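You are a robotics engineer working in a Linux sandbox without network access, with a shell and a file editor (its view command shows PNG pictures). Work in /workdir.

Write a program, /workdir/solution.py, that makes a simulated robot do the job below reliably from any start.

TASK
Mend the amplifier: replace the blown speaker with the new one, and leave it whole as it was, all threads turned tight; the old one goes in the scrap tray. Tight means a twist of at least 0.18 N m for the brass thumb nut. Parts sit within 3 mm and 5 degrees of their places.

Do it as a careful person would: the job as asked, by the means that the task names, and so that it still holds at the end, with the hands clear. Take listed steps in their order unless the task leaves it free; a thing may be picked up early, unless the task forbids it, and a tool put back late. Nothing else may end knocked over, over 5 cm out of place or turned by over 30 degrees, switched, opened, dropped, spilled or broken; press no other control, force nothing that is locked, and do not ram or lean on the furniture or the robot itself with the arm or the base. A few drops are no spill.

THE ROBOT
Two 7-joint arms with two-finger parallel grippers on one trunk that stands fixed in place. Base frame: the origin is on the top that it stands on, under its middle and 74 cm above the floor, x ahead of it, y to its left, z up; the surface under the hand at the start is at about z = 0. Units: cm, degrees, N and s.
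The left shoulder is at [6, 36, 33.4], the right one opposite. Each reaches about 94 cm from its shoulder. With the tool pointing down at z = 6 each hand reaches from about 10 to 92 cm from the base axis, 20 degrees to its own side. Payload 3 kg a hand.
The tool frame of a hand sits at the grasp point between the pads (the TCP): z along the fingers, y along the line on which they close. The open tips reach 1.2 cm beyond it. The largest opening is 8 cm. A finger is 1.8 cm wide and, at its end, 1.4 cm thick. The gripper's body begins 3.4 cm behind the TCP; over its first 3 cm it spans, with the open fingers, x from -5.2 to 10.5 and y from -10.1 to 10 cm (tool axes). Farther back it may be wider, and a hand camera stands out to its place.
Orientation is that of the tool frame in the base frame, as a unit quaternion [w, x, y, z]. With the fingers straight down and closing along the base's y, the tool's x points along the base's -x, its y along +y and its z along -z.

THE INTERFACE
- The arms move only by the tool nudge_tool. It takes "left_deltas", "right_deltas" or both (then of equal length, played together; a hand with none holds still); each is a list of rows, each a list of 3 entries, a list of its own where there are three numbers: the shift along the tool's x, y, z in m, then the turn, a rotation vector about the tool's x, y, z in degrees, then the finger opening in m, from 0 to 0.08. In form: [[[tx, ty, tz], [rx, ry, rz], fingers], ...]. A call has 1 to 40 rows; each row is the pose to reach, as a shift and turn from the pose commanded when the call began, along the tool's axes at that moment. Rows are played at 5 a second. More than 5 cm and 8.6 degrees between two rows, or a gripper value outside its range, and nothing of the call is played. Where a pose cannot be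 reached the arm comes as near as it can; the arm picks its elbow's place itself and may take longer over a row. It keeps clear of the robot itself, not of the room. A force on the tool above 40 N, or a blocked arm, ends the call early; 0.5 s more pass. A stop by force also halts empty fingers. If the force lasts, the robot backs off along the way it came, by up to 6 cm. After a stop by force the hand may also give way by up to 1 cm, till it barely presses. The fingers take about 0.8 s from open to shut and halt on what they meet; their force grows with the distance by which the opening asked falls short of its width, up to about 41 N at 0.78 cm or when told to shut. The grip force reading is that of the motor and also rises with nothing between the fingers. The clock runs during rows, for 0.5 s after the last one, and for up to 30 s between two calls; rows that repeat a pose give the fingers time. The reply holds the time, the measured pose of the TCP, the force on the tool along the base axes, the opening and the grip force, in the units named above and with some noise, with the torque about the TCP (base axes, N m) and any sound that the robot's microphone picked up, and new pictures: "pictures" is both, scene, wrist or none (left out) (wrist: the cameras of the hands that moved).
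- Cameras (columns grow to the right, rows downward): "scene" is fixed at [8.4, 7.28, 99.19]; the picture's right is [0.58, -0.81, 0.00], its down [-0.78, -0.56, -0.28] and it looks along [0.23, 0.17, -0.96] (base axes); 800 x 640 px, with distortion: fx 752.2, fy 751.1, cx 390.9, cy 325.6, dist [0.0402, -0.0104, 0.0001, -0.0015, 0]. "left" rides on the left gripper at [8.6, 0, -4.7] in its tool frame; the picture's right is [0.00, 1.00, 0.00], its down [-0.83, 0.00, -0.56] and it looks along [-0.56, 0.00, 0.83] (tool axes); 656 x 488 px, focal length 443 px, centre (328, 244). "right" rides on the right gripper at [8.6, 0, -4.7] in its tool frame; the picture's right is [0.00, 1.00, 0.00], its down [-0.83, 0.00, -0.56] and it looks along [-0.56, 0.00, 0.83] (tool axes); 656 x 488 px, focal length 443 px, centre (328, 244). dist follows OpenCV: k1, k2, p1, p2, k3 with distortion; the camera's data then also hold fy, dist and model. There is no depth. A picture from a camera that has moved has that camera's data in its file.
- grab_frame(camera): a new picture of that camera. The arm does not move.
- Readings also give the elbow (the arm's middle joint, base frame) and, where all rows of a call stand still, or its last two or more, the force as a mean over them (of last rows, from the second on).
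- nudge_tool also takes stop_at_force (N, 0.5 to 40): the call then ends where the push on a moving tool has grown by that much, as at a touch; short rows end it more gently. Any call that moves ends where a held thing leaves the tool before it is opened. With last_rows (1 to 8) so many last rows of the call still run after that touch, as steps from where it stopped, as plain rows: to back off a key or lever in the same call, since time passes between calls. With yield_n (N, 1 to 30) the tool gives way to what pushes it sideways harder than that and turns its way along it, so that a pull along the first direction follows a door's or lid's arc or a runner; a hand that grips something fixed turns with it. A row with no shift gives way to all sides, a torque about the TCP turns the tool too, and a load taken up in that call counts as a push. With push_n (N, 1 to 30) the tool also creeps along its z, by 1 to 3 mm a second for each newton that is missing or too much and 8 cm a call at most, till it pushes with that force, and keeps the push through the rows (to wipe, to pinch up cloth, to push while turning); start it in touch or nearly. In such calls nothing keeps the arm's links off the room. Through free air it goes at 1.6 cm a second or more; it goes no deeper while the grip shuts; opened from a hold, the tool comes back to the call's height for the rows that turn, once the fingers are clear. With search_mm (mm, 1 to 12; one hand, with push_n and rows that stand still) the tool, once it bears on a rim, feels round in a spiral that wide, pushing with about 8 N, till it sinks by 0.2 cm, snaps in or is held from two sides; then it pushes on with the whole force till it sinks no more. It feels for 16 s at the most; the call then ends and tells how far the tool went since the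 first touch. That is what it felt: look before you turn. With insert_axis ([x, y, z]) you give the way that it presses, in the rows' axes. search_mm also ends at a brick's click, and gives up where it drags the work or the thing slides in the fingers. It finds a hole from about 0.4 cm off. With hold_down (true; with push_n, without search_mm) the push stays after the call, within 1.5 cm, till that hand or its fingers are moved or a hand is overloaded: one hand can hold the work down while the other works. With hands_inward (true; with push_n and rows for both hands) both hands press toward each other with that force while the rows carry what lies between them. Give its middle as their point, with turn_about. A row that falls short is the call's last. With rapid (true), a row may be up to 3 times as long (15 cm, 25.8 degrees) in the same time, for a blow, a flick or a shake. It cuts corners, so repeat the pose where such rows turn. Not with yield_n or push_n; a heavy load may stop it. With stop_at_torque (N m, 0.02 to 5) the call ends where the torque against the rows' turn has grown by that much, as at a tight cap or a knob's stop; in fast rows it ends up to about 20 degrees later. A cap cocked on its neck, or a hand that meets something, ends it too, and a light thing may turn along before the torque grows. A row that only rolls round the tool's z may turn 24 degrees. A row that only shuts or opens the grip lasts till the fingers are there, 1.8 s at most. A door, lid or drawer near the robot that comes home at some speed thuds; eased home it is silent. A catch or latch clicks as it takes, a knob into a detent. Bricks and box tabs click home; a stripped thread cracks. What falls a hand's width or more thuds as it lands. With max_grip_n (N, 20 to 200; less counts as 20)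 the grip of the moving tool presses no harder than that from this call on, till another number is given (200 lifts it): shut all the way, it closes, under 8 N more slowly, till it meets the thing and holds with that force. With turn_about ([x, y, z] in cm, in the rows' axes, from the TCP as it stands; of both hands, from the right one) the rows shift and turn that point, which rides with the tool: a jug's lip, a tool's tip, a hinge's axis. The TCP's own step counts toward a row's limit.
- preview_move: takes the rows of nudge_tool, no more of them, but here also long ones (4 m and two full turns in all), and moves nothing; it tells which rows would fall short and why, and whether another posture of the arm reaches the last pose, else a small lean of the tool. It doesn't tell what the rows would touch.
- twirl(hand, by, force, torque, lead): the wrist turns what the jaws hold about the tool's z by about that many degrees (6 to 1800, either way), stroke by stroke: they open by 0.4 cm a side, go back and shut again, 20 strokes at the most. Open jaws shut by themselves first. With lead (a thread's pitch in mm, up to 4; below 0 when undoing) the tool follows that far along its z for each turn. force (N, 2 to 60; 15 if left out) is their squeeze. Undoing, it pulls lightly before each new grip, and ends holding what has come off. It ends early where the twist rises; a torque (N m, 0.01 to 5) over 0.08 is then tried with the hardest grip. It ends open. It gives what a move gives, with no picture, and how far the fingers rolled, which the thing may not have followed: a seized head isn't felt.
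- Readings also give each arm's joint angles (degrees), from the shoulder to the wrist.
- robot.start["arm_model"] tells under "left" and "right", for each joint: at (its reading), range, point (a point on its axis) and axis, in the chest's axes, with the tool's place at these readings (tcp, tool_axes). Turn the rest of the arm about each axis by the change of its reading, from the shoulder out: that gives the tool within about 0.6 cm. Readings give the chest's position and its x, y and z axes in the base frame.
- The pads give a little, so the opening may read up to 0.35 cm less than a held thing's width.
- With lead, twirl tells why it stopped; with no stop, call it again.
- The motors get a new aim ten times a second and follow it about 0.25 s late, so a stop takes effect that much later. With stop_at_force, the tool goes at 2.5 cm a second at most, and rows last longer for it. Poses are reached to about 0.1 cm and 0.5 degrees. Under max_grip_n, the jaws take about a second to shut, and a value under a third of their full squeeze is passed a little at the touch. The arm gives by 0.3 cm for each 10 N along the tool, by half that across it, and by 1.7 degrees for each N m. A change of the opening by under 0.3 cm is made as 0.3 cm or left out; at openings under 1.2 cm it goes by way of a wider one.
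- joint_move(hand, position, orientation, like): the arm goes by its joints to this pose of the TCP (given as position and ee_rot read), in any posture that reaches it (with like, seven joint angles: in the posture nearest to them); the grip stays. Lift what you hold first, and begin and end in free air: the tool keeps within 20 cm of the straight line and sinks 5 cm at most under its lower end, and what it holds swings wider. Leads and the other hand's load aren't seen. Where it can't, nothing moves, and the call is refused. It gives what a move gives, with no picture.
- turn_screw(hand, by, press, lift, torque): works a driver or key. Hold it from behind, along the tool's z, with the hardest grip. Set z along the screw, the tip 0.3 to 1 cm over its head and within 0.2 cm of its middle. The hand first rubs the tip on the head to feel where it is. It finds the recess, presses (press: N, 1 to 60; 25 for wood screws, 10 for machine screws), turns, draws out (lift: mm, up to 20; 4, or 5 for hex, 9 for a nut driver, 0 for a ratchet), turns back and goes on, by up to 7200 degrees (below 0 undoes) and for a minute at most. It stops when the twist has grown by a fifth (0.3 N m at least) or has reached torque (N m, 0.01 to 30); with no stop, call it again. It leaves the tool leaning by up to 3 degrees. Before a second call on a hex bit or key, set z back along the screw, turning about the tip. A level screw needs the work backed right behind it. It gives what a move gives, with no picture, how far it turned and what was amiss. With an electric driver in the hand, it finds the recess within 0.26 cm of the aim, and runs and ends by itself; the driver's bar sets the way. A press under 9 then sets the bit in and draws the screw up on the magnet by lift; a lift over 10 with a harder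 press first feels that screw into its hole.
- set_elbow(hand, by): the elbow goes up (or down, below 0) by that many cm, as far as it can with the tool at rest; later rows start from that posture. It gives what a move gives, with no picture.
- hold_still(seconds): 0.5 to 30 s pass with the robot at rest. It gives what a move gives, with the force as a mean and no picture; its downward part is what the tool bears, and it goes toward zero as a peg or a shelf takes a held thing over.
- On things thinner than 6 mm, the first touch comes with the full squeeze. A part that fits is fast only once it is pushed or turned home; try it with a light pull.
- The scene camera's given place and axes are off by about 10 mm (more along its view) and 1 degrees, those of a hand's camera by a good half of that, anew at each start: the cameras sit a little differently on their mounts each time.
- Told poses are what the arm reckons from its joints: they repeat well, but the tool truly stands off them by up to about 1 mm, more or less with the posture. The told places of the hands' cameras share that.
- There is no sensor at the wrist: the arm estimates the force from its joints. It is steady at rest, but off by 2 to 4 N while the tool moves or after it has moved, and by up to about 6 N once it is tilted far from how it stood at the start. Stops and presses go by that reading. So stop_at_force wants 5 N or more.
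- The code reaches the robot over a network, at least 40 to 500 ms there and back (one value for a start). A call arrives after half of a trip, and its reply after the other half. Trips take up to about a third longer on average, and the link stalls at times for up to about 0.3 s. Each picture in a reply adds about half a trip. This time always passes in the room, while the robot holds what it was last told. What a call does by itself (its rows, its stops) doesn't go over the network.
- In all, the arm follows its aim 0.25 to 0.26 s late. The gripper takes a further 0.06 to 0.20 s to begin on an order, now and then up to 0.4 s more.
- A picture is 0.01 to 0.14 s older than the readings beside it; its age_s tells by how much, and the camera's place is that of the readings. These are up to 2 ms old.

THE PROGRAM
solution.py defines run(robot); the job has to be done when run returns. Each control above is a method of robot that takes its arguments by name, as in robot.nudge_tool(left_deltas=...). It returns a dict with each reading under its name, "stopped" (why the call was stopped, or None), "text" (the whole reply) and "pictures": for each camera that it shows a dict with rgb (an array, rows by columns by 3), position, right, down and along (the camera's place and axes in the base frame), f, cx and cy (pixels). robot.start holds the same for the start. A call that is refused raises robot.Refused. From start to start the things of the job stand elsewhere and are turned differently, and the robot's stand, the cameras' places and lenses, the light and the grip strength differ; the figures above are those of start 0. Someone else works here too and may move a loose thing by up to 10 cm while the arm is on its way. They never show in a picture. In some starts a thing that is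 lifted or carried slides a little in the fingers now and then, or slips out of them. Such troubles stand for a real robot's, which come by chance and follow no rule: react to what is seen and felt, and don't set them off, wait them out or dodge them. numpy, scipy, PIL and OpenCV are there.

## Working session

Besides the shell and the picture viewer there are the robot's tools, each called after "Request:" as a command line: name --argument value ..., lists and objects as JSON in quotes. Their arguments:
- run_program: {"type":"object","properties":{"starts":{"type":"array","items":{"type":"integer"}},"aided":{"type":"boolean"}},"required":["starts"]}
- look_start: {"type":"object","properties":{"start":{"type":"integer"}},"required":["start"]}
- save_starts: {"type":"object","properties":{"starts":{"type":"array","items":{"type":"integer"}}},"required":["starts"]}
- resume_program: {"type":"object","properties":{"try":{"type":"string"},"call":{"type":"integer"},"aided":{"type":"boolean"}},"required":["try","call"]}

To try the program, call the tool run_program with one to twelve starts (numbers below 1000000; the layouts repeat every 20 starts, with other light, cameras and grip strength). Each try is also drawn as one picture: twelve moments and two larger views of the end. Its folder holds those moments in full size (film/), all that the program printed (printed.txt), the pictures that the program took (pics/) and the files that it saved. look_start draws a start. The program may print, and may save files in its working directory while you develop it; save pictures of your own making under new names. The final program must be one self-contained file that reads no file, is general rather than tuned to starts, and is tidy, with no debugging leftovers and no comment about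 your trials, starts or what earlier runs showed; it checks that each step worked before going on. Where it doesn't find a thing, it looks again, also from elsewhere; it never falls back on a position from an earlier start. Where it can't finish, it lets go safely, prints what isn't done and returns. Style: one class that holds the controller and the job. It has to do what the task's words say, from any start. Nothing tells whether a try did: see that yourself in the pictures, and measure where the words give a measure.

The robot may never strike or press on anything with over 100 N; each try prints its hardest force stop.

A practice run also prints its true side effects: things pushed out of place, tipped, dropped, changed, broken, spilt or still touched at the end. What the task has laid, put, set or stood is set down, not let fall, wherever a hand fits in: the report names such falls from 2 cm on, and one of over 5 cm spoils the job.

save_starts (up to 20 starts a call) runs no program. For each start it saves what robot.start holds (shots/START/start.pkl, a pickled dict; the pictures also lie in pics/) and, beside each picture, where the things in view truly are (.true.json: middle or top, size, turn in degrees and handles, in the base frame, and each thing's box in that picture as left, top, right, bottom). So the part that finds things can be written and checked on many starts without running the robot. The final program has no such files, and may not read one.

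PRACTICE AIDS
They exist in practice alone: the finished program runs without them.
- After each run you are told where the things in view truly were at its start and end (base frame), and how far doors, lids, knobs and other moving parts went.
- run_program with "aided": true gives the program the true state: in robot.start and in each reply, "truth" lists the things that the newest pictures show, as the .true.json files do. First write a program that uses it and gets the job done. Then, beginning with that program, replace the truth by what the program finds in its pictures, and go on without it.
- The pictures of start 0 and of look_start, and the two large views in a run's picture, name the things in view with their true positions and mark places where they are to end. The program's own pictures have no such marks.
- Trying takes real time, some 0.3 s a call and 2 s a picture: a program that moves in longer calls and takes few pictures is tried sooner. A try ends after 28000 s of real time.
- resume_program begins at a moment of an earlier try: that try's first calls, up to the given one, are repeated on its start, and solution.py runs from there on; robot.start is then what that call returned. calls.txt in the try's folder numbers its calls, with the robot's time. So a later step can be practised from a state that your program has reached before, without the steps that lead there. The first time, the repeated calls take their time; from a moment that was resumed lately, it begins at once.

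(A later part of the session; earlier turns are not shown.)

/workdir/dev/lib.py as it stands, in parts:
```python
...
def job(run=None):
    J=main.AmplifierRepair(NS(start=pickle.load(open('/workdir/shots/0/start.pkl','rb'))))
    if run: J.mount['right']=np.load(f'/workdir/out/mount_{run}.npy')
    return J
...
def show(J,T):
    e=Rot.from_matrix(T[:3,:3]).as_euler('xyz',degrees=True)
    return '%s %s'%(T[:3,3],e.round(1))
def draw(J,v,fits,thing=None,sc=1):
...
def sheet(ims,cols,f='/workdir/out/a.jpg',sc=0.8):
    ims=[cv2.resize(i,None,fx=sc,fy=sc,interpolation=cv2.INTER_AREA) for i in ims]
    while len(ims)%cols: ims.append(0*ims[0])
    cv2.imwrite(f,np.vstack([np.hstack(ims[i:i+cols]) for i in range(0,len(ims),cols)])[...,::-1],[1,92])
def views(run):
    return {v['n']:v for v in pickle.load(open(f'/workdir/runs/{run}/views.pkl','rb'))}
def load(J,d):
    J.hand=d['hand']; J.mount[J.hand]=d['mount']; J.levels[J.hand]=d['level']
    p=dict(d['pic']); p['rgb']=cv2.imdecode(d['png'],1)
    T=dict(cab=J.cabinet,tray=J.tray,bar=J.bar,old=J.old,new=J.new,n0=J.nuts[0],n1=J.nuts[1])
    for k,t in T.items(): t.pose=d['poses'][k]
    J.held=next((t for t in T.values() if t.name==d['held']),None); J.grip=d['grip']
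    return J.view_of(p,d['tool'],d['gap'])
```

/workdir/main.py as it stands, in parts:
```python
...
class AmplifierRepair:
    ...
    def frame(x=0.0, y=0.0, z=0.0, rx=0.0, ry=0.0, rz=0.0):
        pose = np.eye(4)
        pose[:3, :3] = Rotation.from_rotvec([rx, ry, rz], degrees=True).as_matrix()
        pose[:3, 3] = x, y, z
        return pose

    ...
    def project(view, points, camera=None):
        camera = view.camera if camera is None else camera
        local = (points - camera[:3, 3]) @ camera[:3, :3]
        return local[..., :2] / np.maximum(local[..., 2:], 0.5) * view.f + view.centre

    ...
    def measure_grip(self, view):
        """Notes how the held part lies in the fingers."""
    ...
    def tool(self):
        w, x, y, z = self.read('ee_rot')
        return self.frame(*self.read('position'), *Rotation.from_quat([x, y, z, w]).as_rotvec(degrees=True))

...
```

```bash
cd /workdir && sed -n 720,1060p main.py; cat dev/lib.py dev/wrap.py dev/build.sh
```

```text
    def close_round(self, part, tool):
        """Lowers the open fingers round a part and shuts them."""
        self.move(self.raised(tool, 2.5))
        if self.feel(tool, 8) < 0.35:
            self.jaws(part.squeeze)
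            if abs(self.read('finger_gap') - part.width) < 0.3:
                return
            self.jaws(part.open)
        self.move(self.raised(self.tool(), HOVER))
        raise LookupError(f'the fingers missed the {part.name}')

    def lift(self, part):
        """Lifts the part that the fingers have shut on clear of where it was."""
        self.held, self.grip = part, np.linalg.inv(self.tool()) @ part.pose
        if self.feel(self.raised(self.tool(), 2.8), 14) > 0.5:
            self.release()
            raise LookupError(f'the {part.name} is stuck')

    def pick(self, part, goal):
        if self.held is not part:
            if part.magnet and self.range_to(part.pose) < CRAMPED and not self.in_cabinet(part):
                self.draw_out(part)
            self.close_round(part, self.approach(part, goal, 0))
            self.lift(part)

    def draw_out(self, speaker):
        """With a leaning hand, moves a speaker from close by the shoulder to where an upright hand gets at it."""
        goal = self.free_place(speaker, np.empty((0, 3))).pose
        goal = goal @ self.frame(rz=self.heading(speaker.pose) - self.heading(goal))
        self.close_round(speaker, self.approach(speaker, goal, CAMERA_LEAN))
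        self.lift(speaker)
        self.carry(self.raised(goal, 3))
        if not self.set_down(goal):
            raise LookupError(f'something is in the way of the {speaker.name}')

    def release(self):
        """Opens the fingers, rises and returns a picture of the part."""
        part, self.held = self.held, None
        part.pose = self.tool() @ self.grip
        self.jaws(part.width + 1.1)
        self.move(self.raised(self.tool(), HOVER), 1.5)
        return self.snapshot()

    def carry(self, goal):
        """Brings the held part to a pose and looks how it lies in the fingers; returns the picture."""
        self.travel(goal @ np.linalg.inv(self.grip))
        view = self.snapshot()
        self.measure_grip(view)
        return view

    def set_down(self, goal):
        """Lowers the held part till it stands, and lets go; False if it meets something on the way."""
        tool = goal @ np.linalg.inv(self.grip)
        self.move(self.raised(tool, 1.2), 1.5)
        if self.feel(self.raised(tool, -0.5), 7) > 0.95:
            self.move(self.raised(self.tool(), HOVER))
            return False
        part = self.held
        view = self.release()
        if not self.spot(view, part, self.upright(part.pose), 1.5, 10):
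            self.find(part)
        return True

    def facing(self, goal, heading):
        """A round part's goal, turned so that the hand which holds it has this heading."""
        return goal @ self.frame(rz=heading - self.heading(goal @ np.linalg.inv(self.grip)))

    def park(self, part):
        """Sets the held part down on its free place on the board."""
        goal = part.place.pose
        if part is not self.bar or abs(self.roll_of(goal @ np.linalg.inv(self.grip))) > ROLL_RANGE:
            goal = self.facing(goal, self.heading(part.place.tool))
        self.carry(self.raised(goal, 3))
        if not self.set_down(goal):
            part.place = self.free_place(part, self.apply(goal, part.outline[:, :3]))
            raise LookupError(f'something is in the way of the {part.name}')

    def line_up(self, part, height):
        """Holds a part above its seat and measures both, in one picture if it can; returns the tool's goal."""
        if not self.spot_cabinet(self.carry(self.raised(self.turned_seat(part), height))):
            self.find(self.cabinet)
            self.spot_cabinet(self.carry(self.raised(self.turned_seat(part), height)))
        return self.turned_seat(part) @ np.linalg.inv(self.grip)

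    def sits(self, part, view):
        """Whether a part is on its seat, by this picture or else by one from farther off."""
        if not (self.spot_cabinet(view) and self.spot(view, part, self.seat(part), 1.5, 10)):
            if not self.spot(self.find(self.cabinet), part, self.seat(part), 1.5, 10):
                return False
        return self.is_seated(part)

    def turned_seat(self, part):
        seat = self.upright(self.seat(part))
        if self.is_nut(part):
            return self.facing(seat, self.middle_yaw(seat[:3, 3]) + 70)
        return seat

    # ------------------------------------------------------------------ threads

    def thread_holds(self, nut):
        """Pulls lightly at the gripped nut to feel whether it is on the thread."""
        start, pulled = self.tool()[2, 3], 0
        for pull in (0.3, 0.15, 0.15, 0.15):
            pulled += pull
            self.play([((0, 0, -pull), (0, 0, 0), nut.squeeze)] * 2)
            if self.tool()[2, 3] - start > 0.2:
                return False
            if self.read('contact_force')[2] < -5:
                break
        self.play([((0, 0, pulled), (0, 0, 0), nut.squeeze)])
        return True

    def round_nut(self, nut, level, yaw):
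        """The pose of the tool round a nut whose foot is at this level of its stud."""
        return self.grasp(nut, self.cabinet.pose @ self.frame(0, nut.stud, level), yaw)

    def regrip(self, nut, level, roll):
        """Opens the fingers and rolls them round the nut to the start of a stroke."""
        self.roll(self.rolled() - roll, nut.open)
        if not self.move(self.round_nut(nut, level, self.heading(self.tool()))):
            raise LookupError('the hand was stopped at the nut')

    def reach_nut(self, nut):
        """Brings the open fingers round a nut on its stud; returns the level of the nut's foot."""
        self.opening[self.hand] = nut.open
        for _ in range(3):
            yaw = self.middle_yaw(self.seat(nut)[:3, 3])
            self.travel(self.raised(self.round_nut(nut, NUT_LEVEL, yaw), 5))
            view = self.snapshot()
            if self.spot_cabinet(view) and self.spot(view, nut, self.seat(nut), 0.8, 0) and self.misfit(nut)[0] < 0.5:
                level = np.clip((np.linalg.inv(self.cabinet.pose) @ nut.pose)[2, 3], NUT_LEVEL, THREAD_START)
                if self.feel(self.round_nut(nut, level, yaw), 8) < 0.35:
                    return level
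            self.find(self.cabinet)
        raise LookupError('the fingers could not be brought round the nut')

    def unscrew(self, nut):
        level = self.reach_nut(nut)
        for _ in range(16):
            self.regrip(nut, level, -STROKE / 2)
            self.roll(-STROKE, nut.squeeze, -PITCH * STROKE / 360)
            if abs(self.read('finger_gap') - nut.width) > 0.3:
                break
            if not self.thread_holds(nut):
                nut.on_stud = False
                nut.pose = self.upright(self.tool() @ self.frame(z=nut.rise, ry=180))
                return self.lift(nut)
            level = min(THREAD_START, level + PITCH * STROKE / 360)
        self.jaws(nut.open)
        raise LookupError('the nut did not come off')

    def start_on_stud(self, nut):
        """Slips the held nut over its stud and turns it till the thread has taken it."""
        for dx, dy in OFFSETS:
            tool = self.raised(self.line_up(nut, 3.5), THREAD_START - NUT_LEVEL) @ self.frame(dx, dy)
            self.move(self.raised(tool, 1.3), 1.0)
            self.move(self.raised(tool, 0.65), 0.3)
            self.move(self.raised(tool, -0.08), 0.15)
            if self.tool()[2, 3] - tool[2, 3] < 0.27:
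                self.roll(180, nut.squeeze, PITCH / 2)
                if self.thread_holds(nut):
                    self.held, nut.on_stud = None, True
                    return
                self.roll(-200, nut.squeeze)
            self.feel(self.raised(self.tool(), 1.5), 12)
        raise LookupError('the nut did not find its thread')

    def run_down(self, nut, level, angle):
        """Turns a nut on by one stroke, as long as it goes easily; returns the level that it has come to."""
        self.regrip(nut, level, STROKE / 2)
        sink = min(PITCH * angle / 360, level - NUT_LEVEL)
        return level - sink if self.roll(angle, nut.squeeze, sink, stop_at_torque=0.3) else NUT_LEVEL

    def twist(self, nut):
        """Turns the gripped nut on till it prises the jaws apart, and lets go; returns the twist that it bore."""
        narrowest = np.inf
        for _ in range(16):
            self.roll(4, nut.squeeze)
            narrowest = min(narrowest, self.read('finger_gap'))
            if narrowest < nut.width and self.read('finger_gap') > narrowest + 0.05:
                loaded = self.read('moment')[2]
                self.jaws(nut.open)
                return loaded - self.read('moment')[2]
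        return 0.0

    def leave(self, nut):
        self.jaws(nut.open)
        self.move(self.raised(self.tool(), 4), 1.5)
        nut.pose = self.seat(nut)

    # ------------------------------------------------------------------ the job

    def plan_places(self):
        taken = self.apply(self.raised(self.tray.pose, TRAY_FLOOR), self.old.outline[:, :3])
        for part in (self.bar, *self.nuts):
            part.place = self.free_place(part, taken)
            taken = np.vstack([taken, self.apply(part.place.pose, part.outline[:, :3])])

    def take_off_nut(self, nut):
        if nut.on_stud:
            self.unscrew(nut)
        self.pick(nut, nut.place.pose)
        self.park(nut)

    def take_off_bar(self):
        self.pick(self.bar, self.bar.place.pose)
        self.park(self.bar)

    def scrap_old(self):
        def in_tray():
            return self.frame(*self.tray.pose[:2, 3], self.level + TRAY_FLOOR, rz=heading)

        heading = self.heading(self.old.pose)
        self.pick(self.old, in_tray())
        away = (self.tool()[:3, 0] * 5)[:2]
        if not self.spot(self.carry(self.frame(*away, 11) @ in_tray()), self.tray, self.upright(self.tray.pose), 2.9, 8):
            self.find(self.tray)
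        self.carry(self.raised(in_tray(), 4))
        if not self.set_down(in_tray()) or not self.is_scrapped():
            raise LookupError('the blown speaker does not stand in the tray')

    def fit_part(self, part):
        """Puts the new speaker on its seat, or the clamp bar over the studs."""
        self.pick(part, self.seat(part))
        foot = FLOOR if part is self.new else BAR_LEVEL
        for dx, dy in OFFSETS[:8]:
            tool = self.line_up(part, HIGHEST + 2 - foot) @ self.frame(dx, dy)
            meeting = 1.0 if part is self.new else STUD_TOP - foot
            self.feel(self.raised(tool, meeting + 1.2), 10)
            self.move(self.raised(tool, meeting + 0.35), 0.3)
            if self.feel(self.raised(tool, -0.25), 11) < 0.55:
                if not self.sits(part, self.release()):
                    raise LookupError(f'the {part.name} does not sit right')
                return
            self.feel(self.raised(tool, meeting + 1.2), 14)
        raise LookupError(f'the {part.name} does not go down')

    def fit_new(self):
        if self.held is None:
            if not self.in_cabinet(self.new):
                self.use(self.hands_for(self.new.pose)[0])
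            self.find(self.new)
        self.fit_part(self.new)

    def fit_bar(self):
        self.use(self.worker)
        self.fit_part(self.bar)

    def fit_nut(self, nut):
        if not nut.on_stud:
            self.pick(nut, self.seat(nut))
            self.start_on_stud(nut)
            level = THREAD_START - PITCH / 2
            while level > NUT_LEVEL + 2 * PITCH:
                level = self.run_down(nut, level, STROKE)
            self.leave(nut)

    def tighten_nut(self, nut):
        level = self.reach_nut(nut)
        for _ in range(12):
            level = self.run_down(nut, level, STROKE - 65)
            if level < NUT_LEVEL + 0.01 and self.twist(nut) > TIGHT:
                return self.leave(nut)
        self.leave(nut)
        raise LookupError('the nut did not come tight')

    def inspect(self):
        """Looks over the finished work."""
        view = self.find(self.cabinet)
        for part in (self.bar, *self.nuts):
            if not self.sits(part, view):
                raise LookupError(f'the {part.name} does not sit right')
        self.find(self.old)
        self.find(self.tray)
        if not self.is_scrapped():
            self.scrap_old()

    def attempt(self, step, *arguments):
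        """Does a step, and does it again when something went amiss."""
        for _ in range(ATTEMPTS):
            try:
                return step(*arguments)
            except LookupError as trouble:
                print(f'{str(trouble).capitalize()}.')
        raise RuntimeError('a step failed again and again')

    def let_go(self):
        """Sets down what the hand holds, or opens it, and takes the hand away."""
        try:
            if self.held is not None:
                self.held.place = self.free_place(self.held, np.empty((0, 3)))
                self.park(self.held)
        except (LookupError, RuntimeError):
            pass
        self.held = None
        self.jaws(min(8.0, self.read('finger_gap') + 1.1))

    def mend(self):
        first, second = self.nuts
        self.to_do = [
            ('find the amplifier', self.survey),
            ('find room for the parts', self.plan_places),
            ('take off the first nut', self.take_off_nut, first),
            ('take off the second nut', self.take_off_nut, second),
            ('take off the clamp bar', self.take_off_bar),
            ('put the blown speaker in the tray', self.scrap_old),
            ('fit the new speaker', self.fit_new),
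            ('fit the clamp bar', self.fit_bar),
            ('fit the second nut', self.fit_nut, second),
            ('fit the first nut', self.fit_nut, first),
            ('tighten the first nut', self.tighten_nut, first),
            ('tighten the second nut', self.tighten_nut, second),
            ('check the first nut', self.tighten_nut, first),
            ('look over the work', self.inspect),
        ]
        try:
            while self.to_do:
                self.attempt(*self.to_do[0][1:])
                self.to_do.pop(0)
            print('The amplifier is mended.')
        except (RuntimeError, self.robot.Refused) as trouble:
            print(f'Stopped: {trouble}. Not done: {"; ".join(step[0] for step in self.to_do)}.')
            self.let_go()
        self.rest()


def run(robot):
    AmplifierRepair(robot).mend()
import sys, pickle, time; sys.path.insert(0,'/workdir')
import numpy as np, cv2
from types import SimpleNamespace as NS
from scipy.spatial.transform import Rotation as Rot
import main
np.set_printoptions(precision=2,suppress=True,linewidth=200)
def job(run=None):
    J=main.AmplifierRepair(NS(start=pickle.load(open('/workdir/shots/0/start.pkl','rb'))))
    if run: J.mount['right']=np.load(f'/workdir/out/mount_{run}.npy')
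    return J
def view(J,run,n):
    p=pickle.load(open(f'/workdir/runs/{run}/v_{n}.pkl','rb')); q=p['q']
    T=np.eye(4); T[:3,:3]=Rot.from_quat([*q[1:],q[0]]).as_matrix(); T[:3,3]=p['tcp']
    v=J.view_of(p,T,p.get('gap',8)); v.truth=p.get('truth'); return v
def show(J,T):
    e=Rot.from_matrix(T[:3,:3]).as_euler('xyz',degrees=True)
    return '%s %s'%(T[:3,3],e.round(1))
def draw(J,v,fits,thing=None,sc=1):
    im=np.clip(v.image,0,255).astype(np.uint8)
    if thing is not None: im[J.unhidden(v,thing)==0]//=2
    im=cv2.resize(im,None,fx=sc,fy=sc,interpolation=cv2.INTER_CUBIC)
    for th,T,*o in fits:
        P,cl=J.edge_points(v,th,o[0] if o else th.outline,T)
        for u in J.project(v,J.apply(T,P[cl]))*sc-0.5:
            if abs(u).max()<1e4: cv2.circle(im,(int(u[0]*16),int(u[1]*16)),20,(255,0,255),-1,cv2.LINE_AA,4)
    return im
def sheet(ims,cols,f='/workdir/out/a.jpg',sc=0.8):
    ims=[cv2.resize(i,None,fx=sc,fy=sc,interpolation=cv2.INTER_AREA) for i in ims]
    while len(ims)%cols: ims.append(0*ims[0])
    cv2.imwrite(f,np.vstack([np.hstack(ims[i:i+cols]) for i in range(0,len(ims),cols)])[...,::-1],[1,92])
def views(run):
    return {v['n']:v for v in pickle.load(open(f'/workdir/runs/{run}/views.pkl','rb'))}
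def load(J,d):
    J.hand=d['hand']; J.mount[J.hand]=d['mount']; J.levels[J.hand]=d['level']
    p=dict(d['pic']); p['rgb']=cv2.imdecode(d['png'],1)
    T=dict(cab=J.cabinet,tray=J.tray,bar=J.bar,old=J.old,new=J.new,n0=J.nuts[0],n1=J.nuts[1])
    for k,t in T.items(): t.pose=d['poses'][k]
    J.held=next((t for t in T.values() if t.name==d['held']),None); J.grip=d['grip']
    return J.view_of(p,d['tool'],d['gap'])

# ---------------- development wrapper (not in the final file)
import pickle as _pk, time as _tm, traceback as _tb, zlib as _z
np.set_printoptions(precision=2, suppress=True, linewidth=200)
class _Spy:
    def __init__(s, r): s.r = r; s.start = r.start; s.Refused = r.Refused; s.log = []; s.n = 0; s.views = []
    def __getattr__(s, name):
        f = getattr(s.r, name)
        def g(**k):
            out = f(**k); s.n += 1
            extra = [l for l in out['text'].split('\n') if l and not l.startswith(('left_', 'right_', 'chest', 'clock'))]
            h = 'left' if 'left_deltas' in k or k.get('hand') == 'left' else 'right'
            o = {a: b for a, b in k.items() if 'deltas' not in a}
            if h + '_position' in out:
                s.log.append('%d t=%.1f %s %s n=%d %s p=%s F=%s M=%s gap=%s g=%s j=%s el=%s %s' % (s.n, out['clock'], h[0], name[:5], len(k.get(h + '_deltas', [])), o, out[h + '_position'], out[h + '_contact_force'], out[h + '_moment'], out[h + '_finger_gap'], out[h + '_grasp_force'], [round(j) for j in out[h + '_joint angles']], [round(e) for e in out[h + '_elbow']], ' | '.join(extra)[:400]))
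            return out
        return g
def _ps(T):
    if T is None: return 'None'
    return '%s%s' % (T[:3, 3], Rotation.from_matrix(T[:3, :3]).as_euler('xyz', degrees=True).round(1))
class _Dev(AmplifierRepair):
    def say(s, *a): s.robot.log.append('   # ' + ' '.join(str(x) for x in a))
    def snapshot(s):
        v = super().snapshot(); p = s.reading['pictures'][s.hand]
        s.robot.views.append(dict(n=s.robot.n, hand=s.hand, pic={k: x for k, x in p.items() if k != 'rgb'}, png=cv2.imencode('.jpg', p['rgb'], [1, 97, cv2.IMWRITE_JPEG_SAMPLING_FACTOR, cv2.IMWRITE_JPEG_SAMPLING_FACTOR_444])[1], tool=v.tool, gap=v.gap, mount=s.mount.get(s.hand, np.zeros(6)).copy(), held=s.held and s.held.name, grip=s.grip, level=s.level, truth=s.reading.get('truth'),
            poses={k: t.pose for k, t in dict(cab=s.cabinet, tray=s.tray, bar=s.bar, old=s.old, new=s.new, n0=s.nuts[0], n1=s.nuts[1]).items()}))
        if s.reading.get('truth'): s.say('truth', [(t['name'][:7], t['centre'], t['yaw'], t['tilt']) for t in s.reading['truth'] if 'centre' in t and t['name'][:5] in ('brass', 'clamp', 'blown', 'new s', 'pract')])
        return v
    def fit(s, *a):
        f = super().fit(*a); s._f = f; s._sh = getattr(s, '_sh', []) + ['%.2f/%d' % (f.share, f.edges.seen)]; return f
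    def spot(s, view, thing, *a):
        s._sh = []; r = super().spot(view, thing, *a); s.say('spot', thing.name, bool(r), _ps(s._f.pose if not r else thing.pose), s._sh); return r
    def spot_cabinet(s, view):
        s._sh = []; r = super().spot_cabinet(view); s.say('cab', r, _ps(s._f.pose), s._sh); return r
    def measure_grip(s, view):
        s._sh = []
        try: super().measure_grip(view)
        finally: s.say('grip', s.held.name, _ps(s.grip @ s.frame(ry=180)), s._sh)
    def solve_mount(s, S):
        super().solve_mount(S); s.say('mount', s.mount[s.hand], _ps(s.cabinet.pose), [round(float(np.median(abs(s.misses(e, s.cabinet.pose, e.view.told @ s.frame(*s.mount[s.hand]))))), 2) for e in S])
    def misfit(s, part):
        r = super().misfit(part); s.say('misfit', part.name, r); return r
    def twist(s, *a):
        r = super().twist(*a); s.say('twist', r, s.read('finger_gap')); return r
    def attempt(s, step, *a):
        def logged(*a):
            s.say('STEP', step.__name__, s.robot.n)
            try: return step(*a)
            except Exception as e: s.say('TROUBLE', repr(e)); print('at call', s.robot.n, step.__name__, end=': '); raise
        return super().attempt(logged, *a)
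def run(robot):
    spy = _Spy(robot); job = _Dev(spy); t = _tm.process_time()
    try:
        job.mend()
        _after(job)
    except Exception: print(_tb.format_exc()[-900:])
    finally:
        open('log.txt', 'w').write('\n'.join(spy.log)); _pk.dump(spy.views, open('views.pkl', 'wb')); print('cpu', round(_tm.process_time() - t))
def _after(job): pass
cd /workdir; cat main.py dev/wrap.py $1 > solution.py; python -c "import ast;ast.parse(open('solution.py').read())"; python -m pyflakes main.py 2>/dev/null
```

```bash
cd /workdir && cat dev/log.py; python dev/log.py 015_start1 270 330 c | cut -c1-220
```

```text
import sys,re
run,a,b=sys.argv[1],int(sys.argv[2]),int(sys.argv[3]); mode=sys.argv[4] if len(sys.argv)>4 else ''
n=0
for l in open(f'/workdir/runs/{run}/log.txt'):
    l=l.rstrip()
    if not l.startswith(' '): n=int(l.split()[0])
    if not a<=n<=b: continue
    if l.startswith(' '):
        if 'truth' in l and 't' not in mode: continue
        print(l[:330]); continue
    if 'c' in mode: continue
    l=re.sub(r"\|? ?(left|right) joints allow[^|]*",'',l); l=re.sub(r"\|? ?[Pp]ictures?:? [^|]*",'',l)
    l=l.replace('nudge ','').replace('{} ','').replace("'stop_at_",'').replace("{'pictures': 'wrist'}",'PIC').replace(', ',',').replace('the commanded pose is now the measured one','').replace('the force on the tool changed by as much as you asked to stop at','force')
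    if 'j' not in mode: l=re.sub(r" j=\S+ el=\S+",'',l)
    print(l[:260])
   # STEP fit_nut 275
   # spot thumb nut True [25.81 -5.13  1.01][-0.  -0.1 29.9] ['0.89/64']
   # grip thumb nut [-0.54 -0.05  1.85][-0.1 -0.5 -0.2] ['0.89/17', '0.83/17', '0.94/19', '0.78/15']
   # cab True [29.9  18.95  0.93][0.1 0.  0. ] ['0.65/46']
   # grip thumb nut [-0.55 -0.05  1.84][-0.1 -0.3 -0.2] ['0.89/18', '0.83/18', '0.78/19', '0.83/17']
   # cab True [29.88 18.94  0.93][0.1 0.  0. ] ['0.68/48']
   # grip thumb nut [-0.56 -0.04  1.83][ 0.1 -0.5 -0.2] ['0.89/19', '0.78/19', '0.73/19', '0.83/17']
   # cab True [29.92 18.95  0.93][0.1 0.  0. ] ['0.68/47']
   # grip thumb nut [-0.57 -0.06  1.8 ][ 0.3 -0.7 -0.2] ['0.83/18', '0.78/19', '0.78/19', '0.78/17']
   # cab True [29.94 18.94  0.93][ 0.1  0.  -0. ] ['0.66/46']
   # grip thumb nut [-0.58 -0.06  1.79][ 0.3 -0.6 -0.2] ['0.78/18', '0.78/18', '0.68/19', '0.78/17']
   # cab True [29.96 18.96  0.93][0.1 0.  0. ] ['0.66/47']
```

```bash
cd /workdir && python dev/log.py 015_start1 225 290 t | cut -c1-260; cat > /tmp/a.py <<'E'
import sys; sys.path.insert(0,'/workdir/dev')
from lib import *
V=views('015_start1'); print(sorted(V))
J=job()
ims=[]
for n in sorted(V):
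    if V[n]['held']=='thumb nut':
        v=load(J,V[n]); 
        print(n, show(J,J.grip@J.frame(ry=180)), v.gap, v.f, v.centre, V[n]['mount'])
E
python /tmp/a.py
```

```text
225 t=448.7 r n=1 p=[40.05,-23.01,37.99] F=[-0.5,1.8,1.5] M=[-0.13,-0.01,-0.03] gap=6.48 g=0.1 stops so far: 1,the hardest at 40 N
226 t=452.2 r n=14 p=[19.85,-1.93,11.76] F=[0.0,2.0,-0.2] M=[-0.31,-0.03,0.06] gap=3.58 g=0.0 stops so far: 1,the hardest at 40 N
227 t=453.2 r n=2 p=[19.93,-1.9,8.39] F=[-0.2,0.7,0.7] M=[-0.08,0.04,0.09] gap=3.58 g=0.1 stops so far: 1,the hardest at 40 N
228 t=454.0 r n=1 PIC p=[19.9,-1.91,8.39] F=[-0.2,0.8,0.6] M=[-0.09,0.04,0.09] gap=3.58 g=0.0 stops so far: 1,the hardest at 40 N
   # truth [('new spe', [30.4, 18.9, 4.6], -91.0, 0), ('clamp b', [19.9, -2.0, 1.4], -90.0, 0), ('brass t', [25.7, -9.5, 1.5], -52.0, 0), ('brass t', [25.8, -5.1, 1.5], 54.0, 0), ('blown s', [37.4, -3.2, 3.8], -90.0, 0), ('practic', [32.6, 18.9, 4.9], -90.0, 0
   # spot clamp bar True [19.92 -1.95  0.95][-0.  -0.   0.4] ['1.00/86']
229 t=455.1 r n=2 p=[19.89,-1.93,4.76] F=[-0.9,1.8,0.2] M=[-0.33,0.05,-0.04] gap=3.58 g=0.1 stops so far: 1,the hardest at 40 N
230 t=457.1 r n=7 {force': 8} p=[19.93,-2.01,2.44] F=[-0.3,1.2,0.1] M=[-0.26,-0.02,0.04] gap=3.58 g=0.0 stops so far: 1,the hardest at 40 N
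231 t=458.1 r n=1 p=[19.92,-2.02,2.43] F=[-0.4,1.3,0.1] M=[-0.27,-0.03,0.05] gap=2.11 g=36.8 stops so far: 1,the hardest at 40 N
232 t=460.3 r n=8 {force': 14} p=[19.89,-2.05,5.23] F=[0.1,2.5,-0.7] M=[-0.33,0.04,-0.24] gap=2.11 g=36.8 stops so far: 1,the hardest at 40 N
233 t=461.7 r n=3 p=[19.83,-2.01,11.92] F=[-0.6,2.3,-1.0] M=[-0.34,0.01,0.02] gap=2.11 g=35.6 stops so far: 1,the hardest at 40 N
234 t=464.2 r n=8 p=[29.97,18.85,12.78] F=[-1.2,1.7,-0.4] M=[-0.15,-0.15,0.0] gap=2.11 g=35.5 stops so far: 1,the hardest at 40 N
235 t=465.0 r n=1 PIC p=[29.97,18.84,12.77] F=[-1.0,1.7,-0.4] M=[-0.15,-0.13,0.0] gap=2.11 g=35.9 stops so far: 1,the hardest at 40 N
   # truth [('new spe', [30.4, 18.9, 4.6], -91.0, 0), ('clamp b', [30.0, 18.8, 11.7], -90.0, 0), ('brass t', [25.7, -9.5, 1.5], -52.0, 0), ('brass t', [25.8, -5.1, 1.5], 54.0, 0), ('blown s', [37.4, -3.2, 3.8], -90.0, 0), ('practic', [32.6, 18.9, 4.9], -90.0, 
   # grip clamp bar [ 0.02 -0.04  1.58][ 0.2  0.1 90.2] ['0.78/36', '0.78/36', '0.84/37', '0.53/34']
   # cab True [29.93 18.88  0.9 ][-0. -0. -0.] ['0.77/54']
236 t=466.9 r n=3 {force': 10} p=[29.96,18.93,11.81] F=[-0.7,1.9,-0.9] M=[-0.17,-0.11,0.12] gap=2.11 g=35.9 stops so far: 1,the hardest at 40 N
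237 t=468.1 r n=3 p=[29.89,18.88,10.92] F=[-1.1,2.9,-0.7] M=[-0.33,-0.19,0.1] gap=2.11 g=35.8 stops so far: 1,the hardest at 40 N
238 t=470.1 r n=7 {force': 11} p=[29.88,18.88,8.62] F=[0.3,1.0,4.3] M=[-0.36,0.04,-0.08] gap=2.11 g=36.1 stops so far: 1,the hardest at 40 N
239 t=471.1 r n=1 p=[29.84,18.89,8.44] F=[-0.1,2.1,0.8] M=[-0.25,-0.06,-0.01] gap=3.22 g=0.0 stops so far: 1,the hardest at 40 N
240 t=472.7 r n=5 p=[29.79,18.87,14.45] F=[-0.5,1.5,0.4] M=[-0.17,0.0,-0.12] gap=3.22 g=0.1 stops so far: 1,the hardest at 40 N
241 t=473.5 r n=1 PIC p=[29.81,18.88,14.43] F=[-0.3,1.5,0.5] M=[-0.17,0.02,-0.13] gap=3.22 g=0.0 stops so far: 1,the hardest at 40 N
   # truth [('new spe', [30.4, 18.9, 4.6], -91.0, 0), ('clamp b', [29.9, 18.9, 7.6], -90.0, 0), ('brass t', [25.7, -9.5, 1.5], -52.0, 0), ('brass t', [25.8, -5.1, 1.5], 54.0, 0), ('blown s', [37.4, -3.2, 3.8], -90.0, 0), ('practic', [32.6, 18.9, 4.9], -90.0, 0
   # cab True [29.95 18.93  0.91][-0. -0.  0.] ['0.86/83']
   # spot clamp bar True [29.9  19.08  7.02][ 0.3 -0.   0.3] ['0.78/92']
   # misfit clamp bar [0.15 0.09 0.26 0.3 ]
   # STEP fit_nut 241
242 t=476.3 r n=10 p=[25.56,-9.5,11.7] F=[0.1,0.9,-0.8] M=[-0.18,0.0,-0.08] gap=3.62 g=0.0 stops so far: 1,the hardest at 40 N
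243 t=477.4 r n=2 p=[25.69,-9.41,8.58] F=[-0.1,0.7,0.5] M=[-0.08,-0.14,0.19] gap=3.62 g=0.0 stops so far: 1,the hardest at 40 N
244 t=478.2 r n=1 PIC p=[25.7,-9.4,8.58] F=[-0.2,0.9,0.5] M=[-0.09,-0.14,0.19] gap=3.62 g=0.1 stops so far: 1,the hardest at 40 N
   # truth [('new spe', [30.4, 18.9, 4.6], -91.0, 0), ('clamp b', [29.9, 18.9, 7.6], -90.0, 0), ('brass t', [25.7, -9.5, 1.5], -52.0, 0), ('brass t', [25.8, -5.1, 1.5], 54.0, 0), ('blown s', [37.4, -3.2, 3.8], -90.0, 0), ('practic', [32.6, 18.9, 4.9], -90.0, 0
   # spot thumb nut True [25.69 -9.44  0.94][-0.1  0.1 60.3] ['1.00/64']
245 t=479.8 r n=2 p=[25.69,-9.48,4.85] F=[0.9,1.4,0.9] M=[-0.15,0.09,0.13] gap=3.62 g=0.0 stops so far: 1,the hardest at 40 N
246 t=481.8 r n=7 {force': 8} p=[25.68,-9.45,2.53] F=[-2.0,1.4,2.7] M=[-0.31,-0.08,0.0] gap=3.58 g=0.1 stops so far: 1,the hardest at 40 N
247 t=483.0 r n=1 p=[25.68,-9.44,2.48] F=[0.6,1.8,-0.1] M=[-0.3,0.09,0.05] gap=2.45 g=34.5 stops so far: 1,the hardest at 40 N
248 t=485.0 r n=7 {force': 14} p=[25.66,-9.44,5.25] F=[-0.2,1.5,-0.3] M=[-0.23,-0.06,-0.2] gap=2.45 g=34.8 stops so far: 1,the hardest at 40 N
249 t=486.4 r n=3 p=[25.65,-9.5,12.1] F=[-0.1,1.1,-1.1] M=[-0.16,-0.08,-0.06] gap=2.45 g=34.9 stops so far: 1,the hardest at 40 N
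250 t=490.1 r n=15 p=[30.07,25.78,13.06] F=[-0.3,0.8,-0.1] M=[-0.16,-0.17,-0.13] gap=2.45 g=34.4 stops so far: 1,the hardest at 40 N
251 t=490.9 r n=1 PIC p=[30.07,25.74,13.01] F=[-0.3,0.8,0.2] M=[-0.16,-0.12,-0.1] gap=2.45 g=34.8 stops so far: 1,the hardest at 40 N
   # truth [('new spe', [30.4, 18.9, 4.6], -91.0, 0), ('clamp b', [29.9, 18.9, 7.6], -90.0, 0), ('brass t', [30.1, 25.7, 12.1], 61.0, 0), ('brass t', [25.8, -5.1, 1.5], 54.0, 0), ('blown s', [37.4, -3.2, 3.8], -90.0, 0), ('practic', [32.6, 18.9, 4.9], -90.0, 0
   # grip thumb nut [-0.02  0.02  1.52][-0.3  0.2 10.2] ['0.99/19', '0.99/19', '0.85/20', '0.83/17']
   # cab True [29.97 18.91  0.93][-0.1  0.   0.1] ['0.68/55']
252 t=492.1 r n=2 p=[30.0,25.72,11.47] F=[-0.1,2.3,0.3] M=[-0.24,0.03,-0.02] gap=2.45 g=34.5 stops so far: 1,the hardest at 40 N
253 t=493.3 r n=3 p=[29.99,25.77,10.79] F=[0.7,1.8,0.0] M=[-0.23,0.05,0.01] gap=2.45 g=34.3 stops so far: 1,the hardest at 40 N
254 t=494.9 r n=5 p=[29.96,25.75,10.17] F=[-0.2,0.6,3.4] M=[-0.23,0.15,0.09] gap=2.35 g=31.3 stops so far: 1,the hardest at 40 N
255 t=497.7 r n=10 p=[29.87,25.73,10.12] F=[-3.1,0.0,3.8] M=[-0.21,0.04,0.08] gap=2.35 g=31.1 stops so far: 1,the hardest at 40 N
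256 t=498.7 r n=2 p=[29.87,25.73,10.12] F=[-2.7,1.7,-3.2] M=[-0.16,0.02,0.03] gap=2.35 g=31.3 stops so far: 1,the hardest at 40 N
257 t=499.7 r n=2 p=[29.87,25.73,10.12] F=[0.1,4.1,-7.6] M=[-0.15,0.03,0.03] gap=2.35 g=31.0 stops so far: 1,the hardest at 40 N
258 t=500.5 r n=1 p=[29.87,25.74,10.12] F=[-3.9,-2.2,1.0] M=[-0.23,0.04,0.03] gap=2.35 g=31.3 stops so far: 1,the hardest at 40 N
259 t=504.5 r n=12 p=[29.95,25.67,10.05] F=[-0.4,2.1,-1.2] M=[-0.31,0.01,-0.06] gap=3.55 g=0.1 stops so far: 1,the hardest at 40 N
260 t=505.3 r n=1 p=[29.93,25.7,10.05] F=[-0.3,2.0,-1.2] M=[-0.28,-0.02,-0.07] gap=3.55 g=0.1 stops so far: 1,the hardest at 40 N
261 t=510.7 r n=14 {torque': 0.3} p=[29.88,25.77,10.0] F=[-1.1,-0.1,-0.8] M=[-0.18,-0.04,-0.04] gap=2.37 g=29.3 stops so far: 1,the hardest at 40 N
262 t=514.3 r n=14 p=[29.98,25.77,9.99] F=[-0.6,1.8,0.0] M=[-0.25,0.03,-0.04] gap=3.55 g=0.0 stops so far: 1,the hardest at 40 N
263 t=515.1 r n=1 p=[29.85,25.77,9.97] F=[-0.4,2.1,0.5] M=[-0.22,0.1,0.0] gap=3.55 g=0.1 stops so far: 1,the hardest at 40 N
264 t=519.3 r n=14 {torque': 0.3} p=[29.95,25.72,9.92] F=[2.8,2.7,1.1] M=[-0.09,-0.22,-0.11] gap=2.35 g=32.3 stops so far: 1,the hardest at 40 N
265 t=523.4 r n=14 p=[29.9,25.69,9.89] F=[-0.2,2.4,0.5] M=[-0.14,-0.08,-0.01] gap=3.55 g=0.0 stops so far: 1,the hardest at 40 N
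266 t=524.2 r n=1 p=[30.0,25.72,9.9] F=[0.5,1.7,0.9] M=[-0.12,-0.03,-0.02] gap=3.55 g=0.1 stops so far: 1,the hardest at 40 N
267 t=528.6 r n=14 {torque': 0.3} p=[29.92,25.74,9.82] F=[-1.7,1.0,-0.2] M=[-0.12,0.03,0.05] gap=2.37 g=29.1 stops so far: 1,the hardest at 40 N
268 t=532.2 r n=14 p=[29.96,25.81,9.86] F=[-0.2,2.1,1.0] M=[-0.33,0.0,0.06] gap=3.55 g=0.1 stops so far: 1,the hardest at 40 N
269 t=533.0 r n=1 p=[29.94,25.69,9.84] F=[-0.4,2.3,0.4] M=[-0.37,0.05,0.08] gap=3.55 g=0.1 stops so far: 1,the hardest at 40 N
270 t=536.6 r n=14 {torque': 0.3} p=[29.95,25.76,9.77] F=[0.0,1.7,-0.3] M=[-0.11,-0.08,0.02] gap=2.35 g=31.9 stops so far: 1,the hardest at 40 N
271 t=540.3 r n=14 p=[29.91,25.72,9.72] F=[-1.1,1.5,0.9] M=[-0.14,-0.14,0.05] gap=3.55 g=0.1 stops so far: 1,the hardest at 40 N
272 t=541.1 r n=1 p=[29.99,25.69,9.83] F=[-1.1,2.2,0.0] M=[-0.19,-0.06,0.08] gap=3.55 g=0.2 stops so far: 1,the hardest at 40 N
273 t=545.0 r n=14 {torque': 0.3} p=[29.95,25.72,9.76] F=[0.8,1.7,-0.3] M=[-0.13,0.14,0.07] gap=2.37 g=29.1 stops so far: 1,the hardest at 40 N
274 t=546.0 r n=1 p=[29.96,25.72,9.76] F=[1.0,1.3,-0.3] M=[-0.14,0.11,0.09] gap=3.55 g=0.1 stops so far: 1,the hardest at 40 N
275 t=547.2 r n=3 p=[29.93,25.64,13.71] F=[-0.2,1.0,-0.8] M=[-0.2,-0.02,-0.1] gap=3.55 g=0.1 stops so far: 1,the hardest at 40 N
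   # STEP fit_nut 275
276 t=550.1 r n=11 p=[25.83,-5.07,11.76] F=[-0.9,2.1,0.5] M=[-0.24,0.0,0.01] gap=3.55 g=0.0 stops so far: 1,the hardest at 40 N
277 t=551.1 r n=2 p=[25.78,-5.22,8.39] F=[-0.6,1.5,1.4] M=[-0.26,-0.08,0.05] gap=3.55 g=0.1 stops so far: 1,the hardest at 40 N
278 t=551.9 r n=1 PIC p=[25.79,-5.21,8.4] F=[-0.4,1.5,1.6] M=[-0.26,-0.07,0.05] gap=3.55 g=0.0 stops so far: 1,the hardest at 40 N
   # truth [('new spe', [30.4, 18.8, 4.6], -91.0, 0), ('clamp b', [29.9, 18.9, 7.6], -90.0, 0), ('brass t', [30.0, 25.7, 8.8], -18.0, 0), ('brass t', [25.8, -5.1, 1.5], 54.0, 0), ('blown s', [37.4, -3.2, 3.8], -90.0, 0), ('practic', [32.6, 18.9, 4.9], -90.0, 0
   # spot thumb nut True [25.81 -5.13  1.01][-0.  -0.1 29.9] ['0.89/64']
279 t=553.0 r n=2 p=[25.81,-5.05,4.95] F=[0.1,1.8,0.4] M=[-0.31,0.05,0.21] gap=3.55 g=0.0 stops so far: 1,the hardest at 40 N
280 t=555.0 r n=7 {force': 8} p=[25.85,-5.09,2.47] F=[-0.4,2.4,0.8] M=[-0.27,-0.03,0.11] gap=3.55 g=0.1 stops so far: 1,the hardest at 40 N
281 t=556.2 r n=1 p=[25.86,-5.15,2.45] F=[-0.4,1.9,1.6] M=[-0.24,0.0,0.09] gap=2.35 g=32.2 stops so far: 1,the hardest at 40 N
282 t=558.2 r n=7 {force': 14} p=[25.82,-5.17,5.23] F=[0.4,1.0,-0.7] M=[-0.13,0.07,-0.04] gap=2.35 g=32.0 stops so far: 1,the hardest at 40 N
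283 t=559.6 r n=3 p=[25.8,-5.09,12.08] F=[0.0,1.0,-0.4] M=[-0.09,-0.08,-0.16] gap=2.35 g=32.1 stops so far: 1,the hardest at 40 N
284 t=564.0 r n=19 p=[29.94,12.2,13.06] F=[-1.4,1.9,-0.3] M=[-0.22,-0.17,0.1] gap=2.35 g=32.3 stops so far: 1,the hardest at 40 N
285 t=564.8 r n=1 PIC p=[29.95,12.16,13.06] F=[-1.3,1.9,-0.3] M=[-0.23,-0.16,0.11] gap=2.35 g=32.6 stops so far: 1,the hardest at 40 N
   # truth [('new spe', [30.4, 18.8, 4.6], -91.0, 0), ('clamp b', [29.9, 18.9, 7.6], -90.0, 0), ('brass t', [30.0, 25.7, 8.8], -18.0, 0), ('brass t', [30.0, 12.1, 12.1], -160.0, 1), ('blown s', [37.4, -3.2, 3.8], -90.0, 0), ('practic', [32.6, 18.9, 4.9], -90.0
   # grip thumb nut [-0.54 -0.05  1.85][-0.1 -0.5 -0.2] ['0.89/17', '0.83/17', '0.94/19', '0.78/15']
   # cab True [29.9  18.95  0.93][0.1 0.  0. ] ['0.65/46']
286 t=566.0 r n=2 p=[30.39,12.03,11.76] F=[-0.1,1.9,0.3] M=[-0.24,0.04,0.11] gap=2.35 g=32.8 stops so far: 1,the hardest at 40 N
287 t=567.2 r n=3 p=[30.41,12.1,11.16] F=[-1.1,1.9,0.7] M=[-0.23,-0.09,0.12] gap=2.35 g=32.2 stops so far: 1,the hardest at 40 N
288 t=569.0 r n=6 p=[30.46,12.05,10.51] F=[-0.7,0.6,3.2] M=[-0.17,0.04,0.2] gap=2.35 g=32.0 stops so far: 1,the hardest at 40 N
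289 t=571.6 r n=10 p=[30.46,12.04,10.52] F=[0.0,1.2,3.3] M=[-0.17,0.16,0.01] gap=2.35 g=32.5 stops so far: 1,the hardest at 40 N
290 t=572.6 r n=2 p=[30.47,12.04,10.59] F=[-0.2,1.2,0.3] M=[-0.12,0.15,0.0] gap=2.35 g=32.9 stops so far: 1,the hardest at 40 N
[5, 7, 9, 11, 13, 15, 17, 19, 21, 23, 67, 73, 76, 128, 134, 137, 145, 151, 154, 161, 164, 170, 174, 176, 178, 180, 182, 184, 186, 188, 190, 198, 204, 206, 215, 222, 228, 235, 241, 244, 251, 278, 285, 295, 305, 315, 324, 334, 344, 370, 401, 424, 445, 447, 449, 451, 453]
67 [0.  0.  1.5] [ 0.2  0.2 -0. ] 2.42 442.7 [328. 244.] [ 0.82 -0.08  1.55  0.31 -0.31 -0.08]
128 [-0.   0.   1.5] [-0.  -0.4  0. ] 2.35 442.7 [328. 244.] [ 0.82 -0.08  1.55  0.31 -0.31 -0.08]
251 [-0.01 -0.    1.53] [-0.3 -0.1 10.2] 2.45 442.7 [328. 244.] [ 0.82 -0.08  1.55  0.31 -0.31 -0.08]
285 [0.03 0.04 1.5 ] [ 0.1 -0.1 -0.2] 2.35 442.7 [328. 244.] [ 0.82 -0.08  1.55  0.31 -0.31 -0.08]
295 [-0.54 -0.05  1.85] [-0.1 -0.5 -0.2] 2.35 442.7 [328. 244.] [ 0.82 -0.08  1.55  0.31 -0.31 -0.08]
305 [-0.55 -0.05  1.84] [-0.1 -0.3 -0.2] 2.35 442.7 [328. 244.] [ 0.82 -0.08  1.55  0.31 -0.31 -0.08]
315 [-0.56 -0.04  1.83] [ 0.1 -0.5 -0.2] 2.35 442.7 [328. 244.] [ 0.82 -0.08  1.55  0.31 -0.31 -0.08]
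324 [-0.57 -0.06  1.8 ] [ 0.3 -0.7 -0.2] 2.35 442.7 [328. 244.] [ 0.82 -0.08  1.55  0.31 -0.31 -0.08]
334 [-0.58 -0.06  1.79] [ 0.3 -0.6 -0.2] 2.35 442.7 [328. 244.] [ 0.82 -0.08  1.55  0.31 -0.31 -0.08]
344 [-0.58 -0.05  1.78] [ 0.5 -0.6 -0.2] 2.35 442.7 [328. 244.] [ 0.82 -0.08  1.55  0.31 -0.31 -0.08]
```

```bash
cd /workdir && cat > /tmp/a.py <<'E'
import sys; sys.path.insert(0,'/workdir/dev')
from lib import *
V=views('015_start1')
J=job()
ims=[]
for n in (67,251,285):
    v=load(J,V[n]); part=J.held; e=v.tool@J.grip
    a=draw(J,v,[(part,e)],part,2); 
    J.measure_grip(v); b=draw(J,v,[(part,v.tool@J.grip)],None,2)
    c=J.project(v,e[:3,3])*2; x,y=int(c[0]),int(c[1])
    for im in (a,b): ims.append(im[max(0,y-260):max(0,y-260)+400,x-220:x+220])
sheet(ims[0::2]+ims[1::2],3,sc=1)
E
python /tmp/a.py
```

```text
Traceback (most recent call last):
  File "/tmp/a.py", line 12, in <module>
    sheet(ims[0::2]+ims[1::2],3,sc=1)
    ~~~~~^^^^^^^^^^^^^^^^^^^^^^^^^^^^
  File "/workdir/dev/lib.py", line 30, in sheet
    cv2.imwrite(f,np.vstack([np.hstack(ims[i:i+cols]) for i in range(0,len(ims),cols)])[...,::-1],[1,92])
                             ~~~~~~~~~^^^^^^^^^^^^^^^
ValueError: all the input array dimensions except for the concatenation axis must match exactly, but along dimension 0, the array at index 0 has size 353 and the array at index 1 has size 356
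```

View /workdir/out/a.jpg

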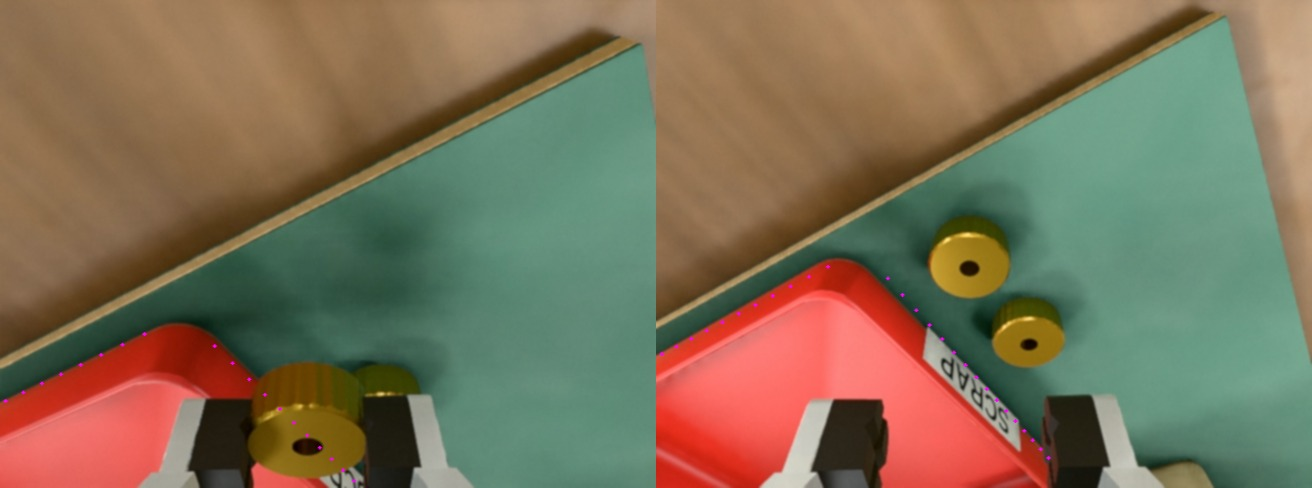

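```bash
cd /workdir && cat > /tmp/a.py <<'E'
import sys; sys.path.insert(0,'/workdir/dev')
from lib import *
V=views('015_start1')
J=job()
ims=[]
for n in (67,251,285):
    v=load(J,V[n]); part=J.held; e=v.tool@J.grip
    a=draw(J,v,[(part,e)],part,2); 
    J.measure_grip(v); b=draw(J,v,[(part,v.tool@J.grip)],None,2)
    for im in (a,b): ims.append(im[-400:,400:880])
sheet(ims[0::2]+ims[1::2],3,sc=1)
E
python /tmp/a.py
```

```text
(no output)
```

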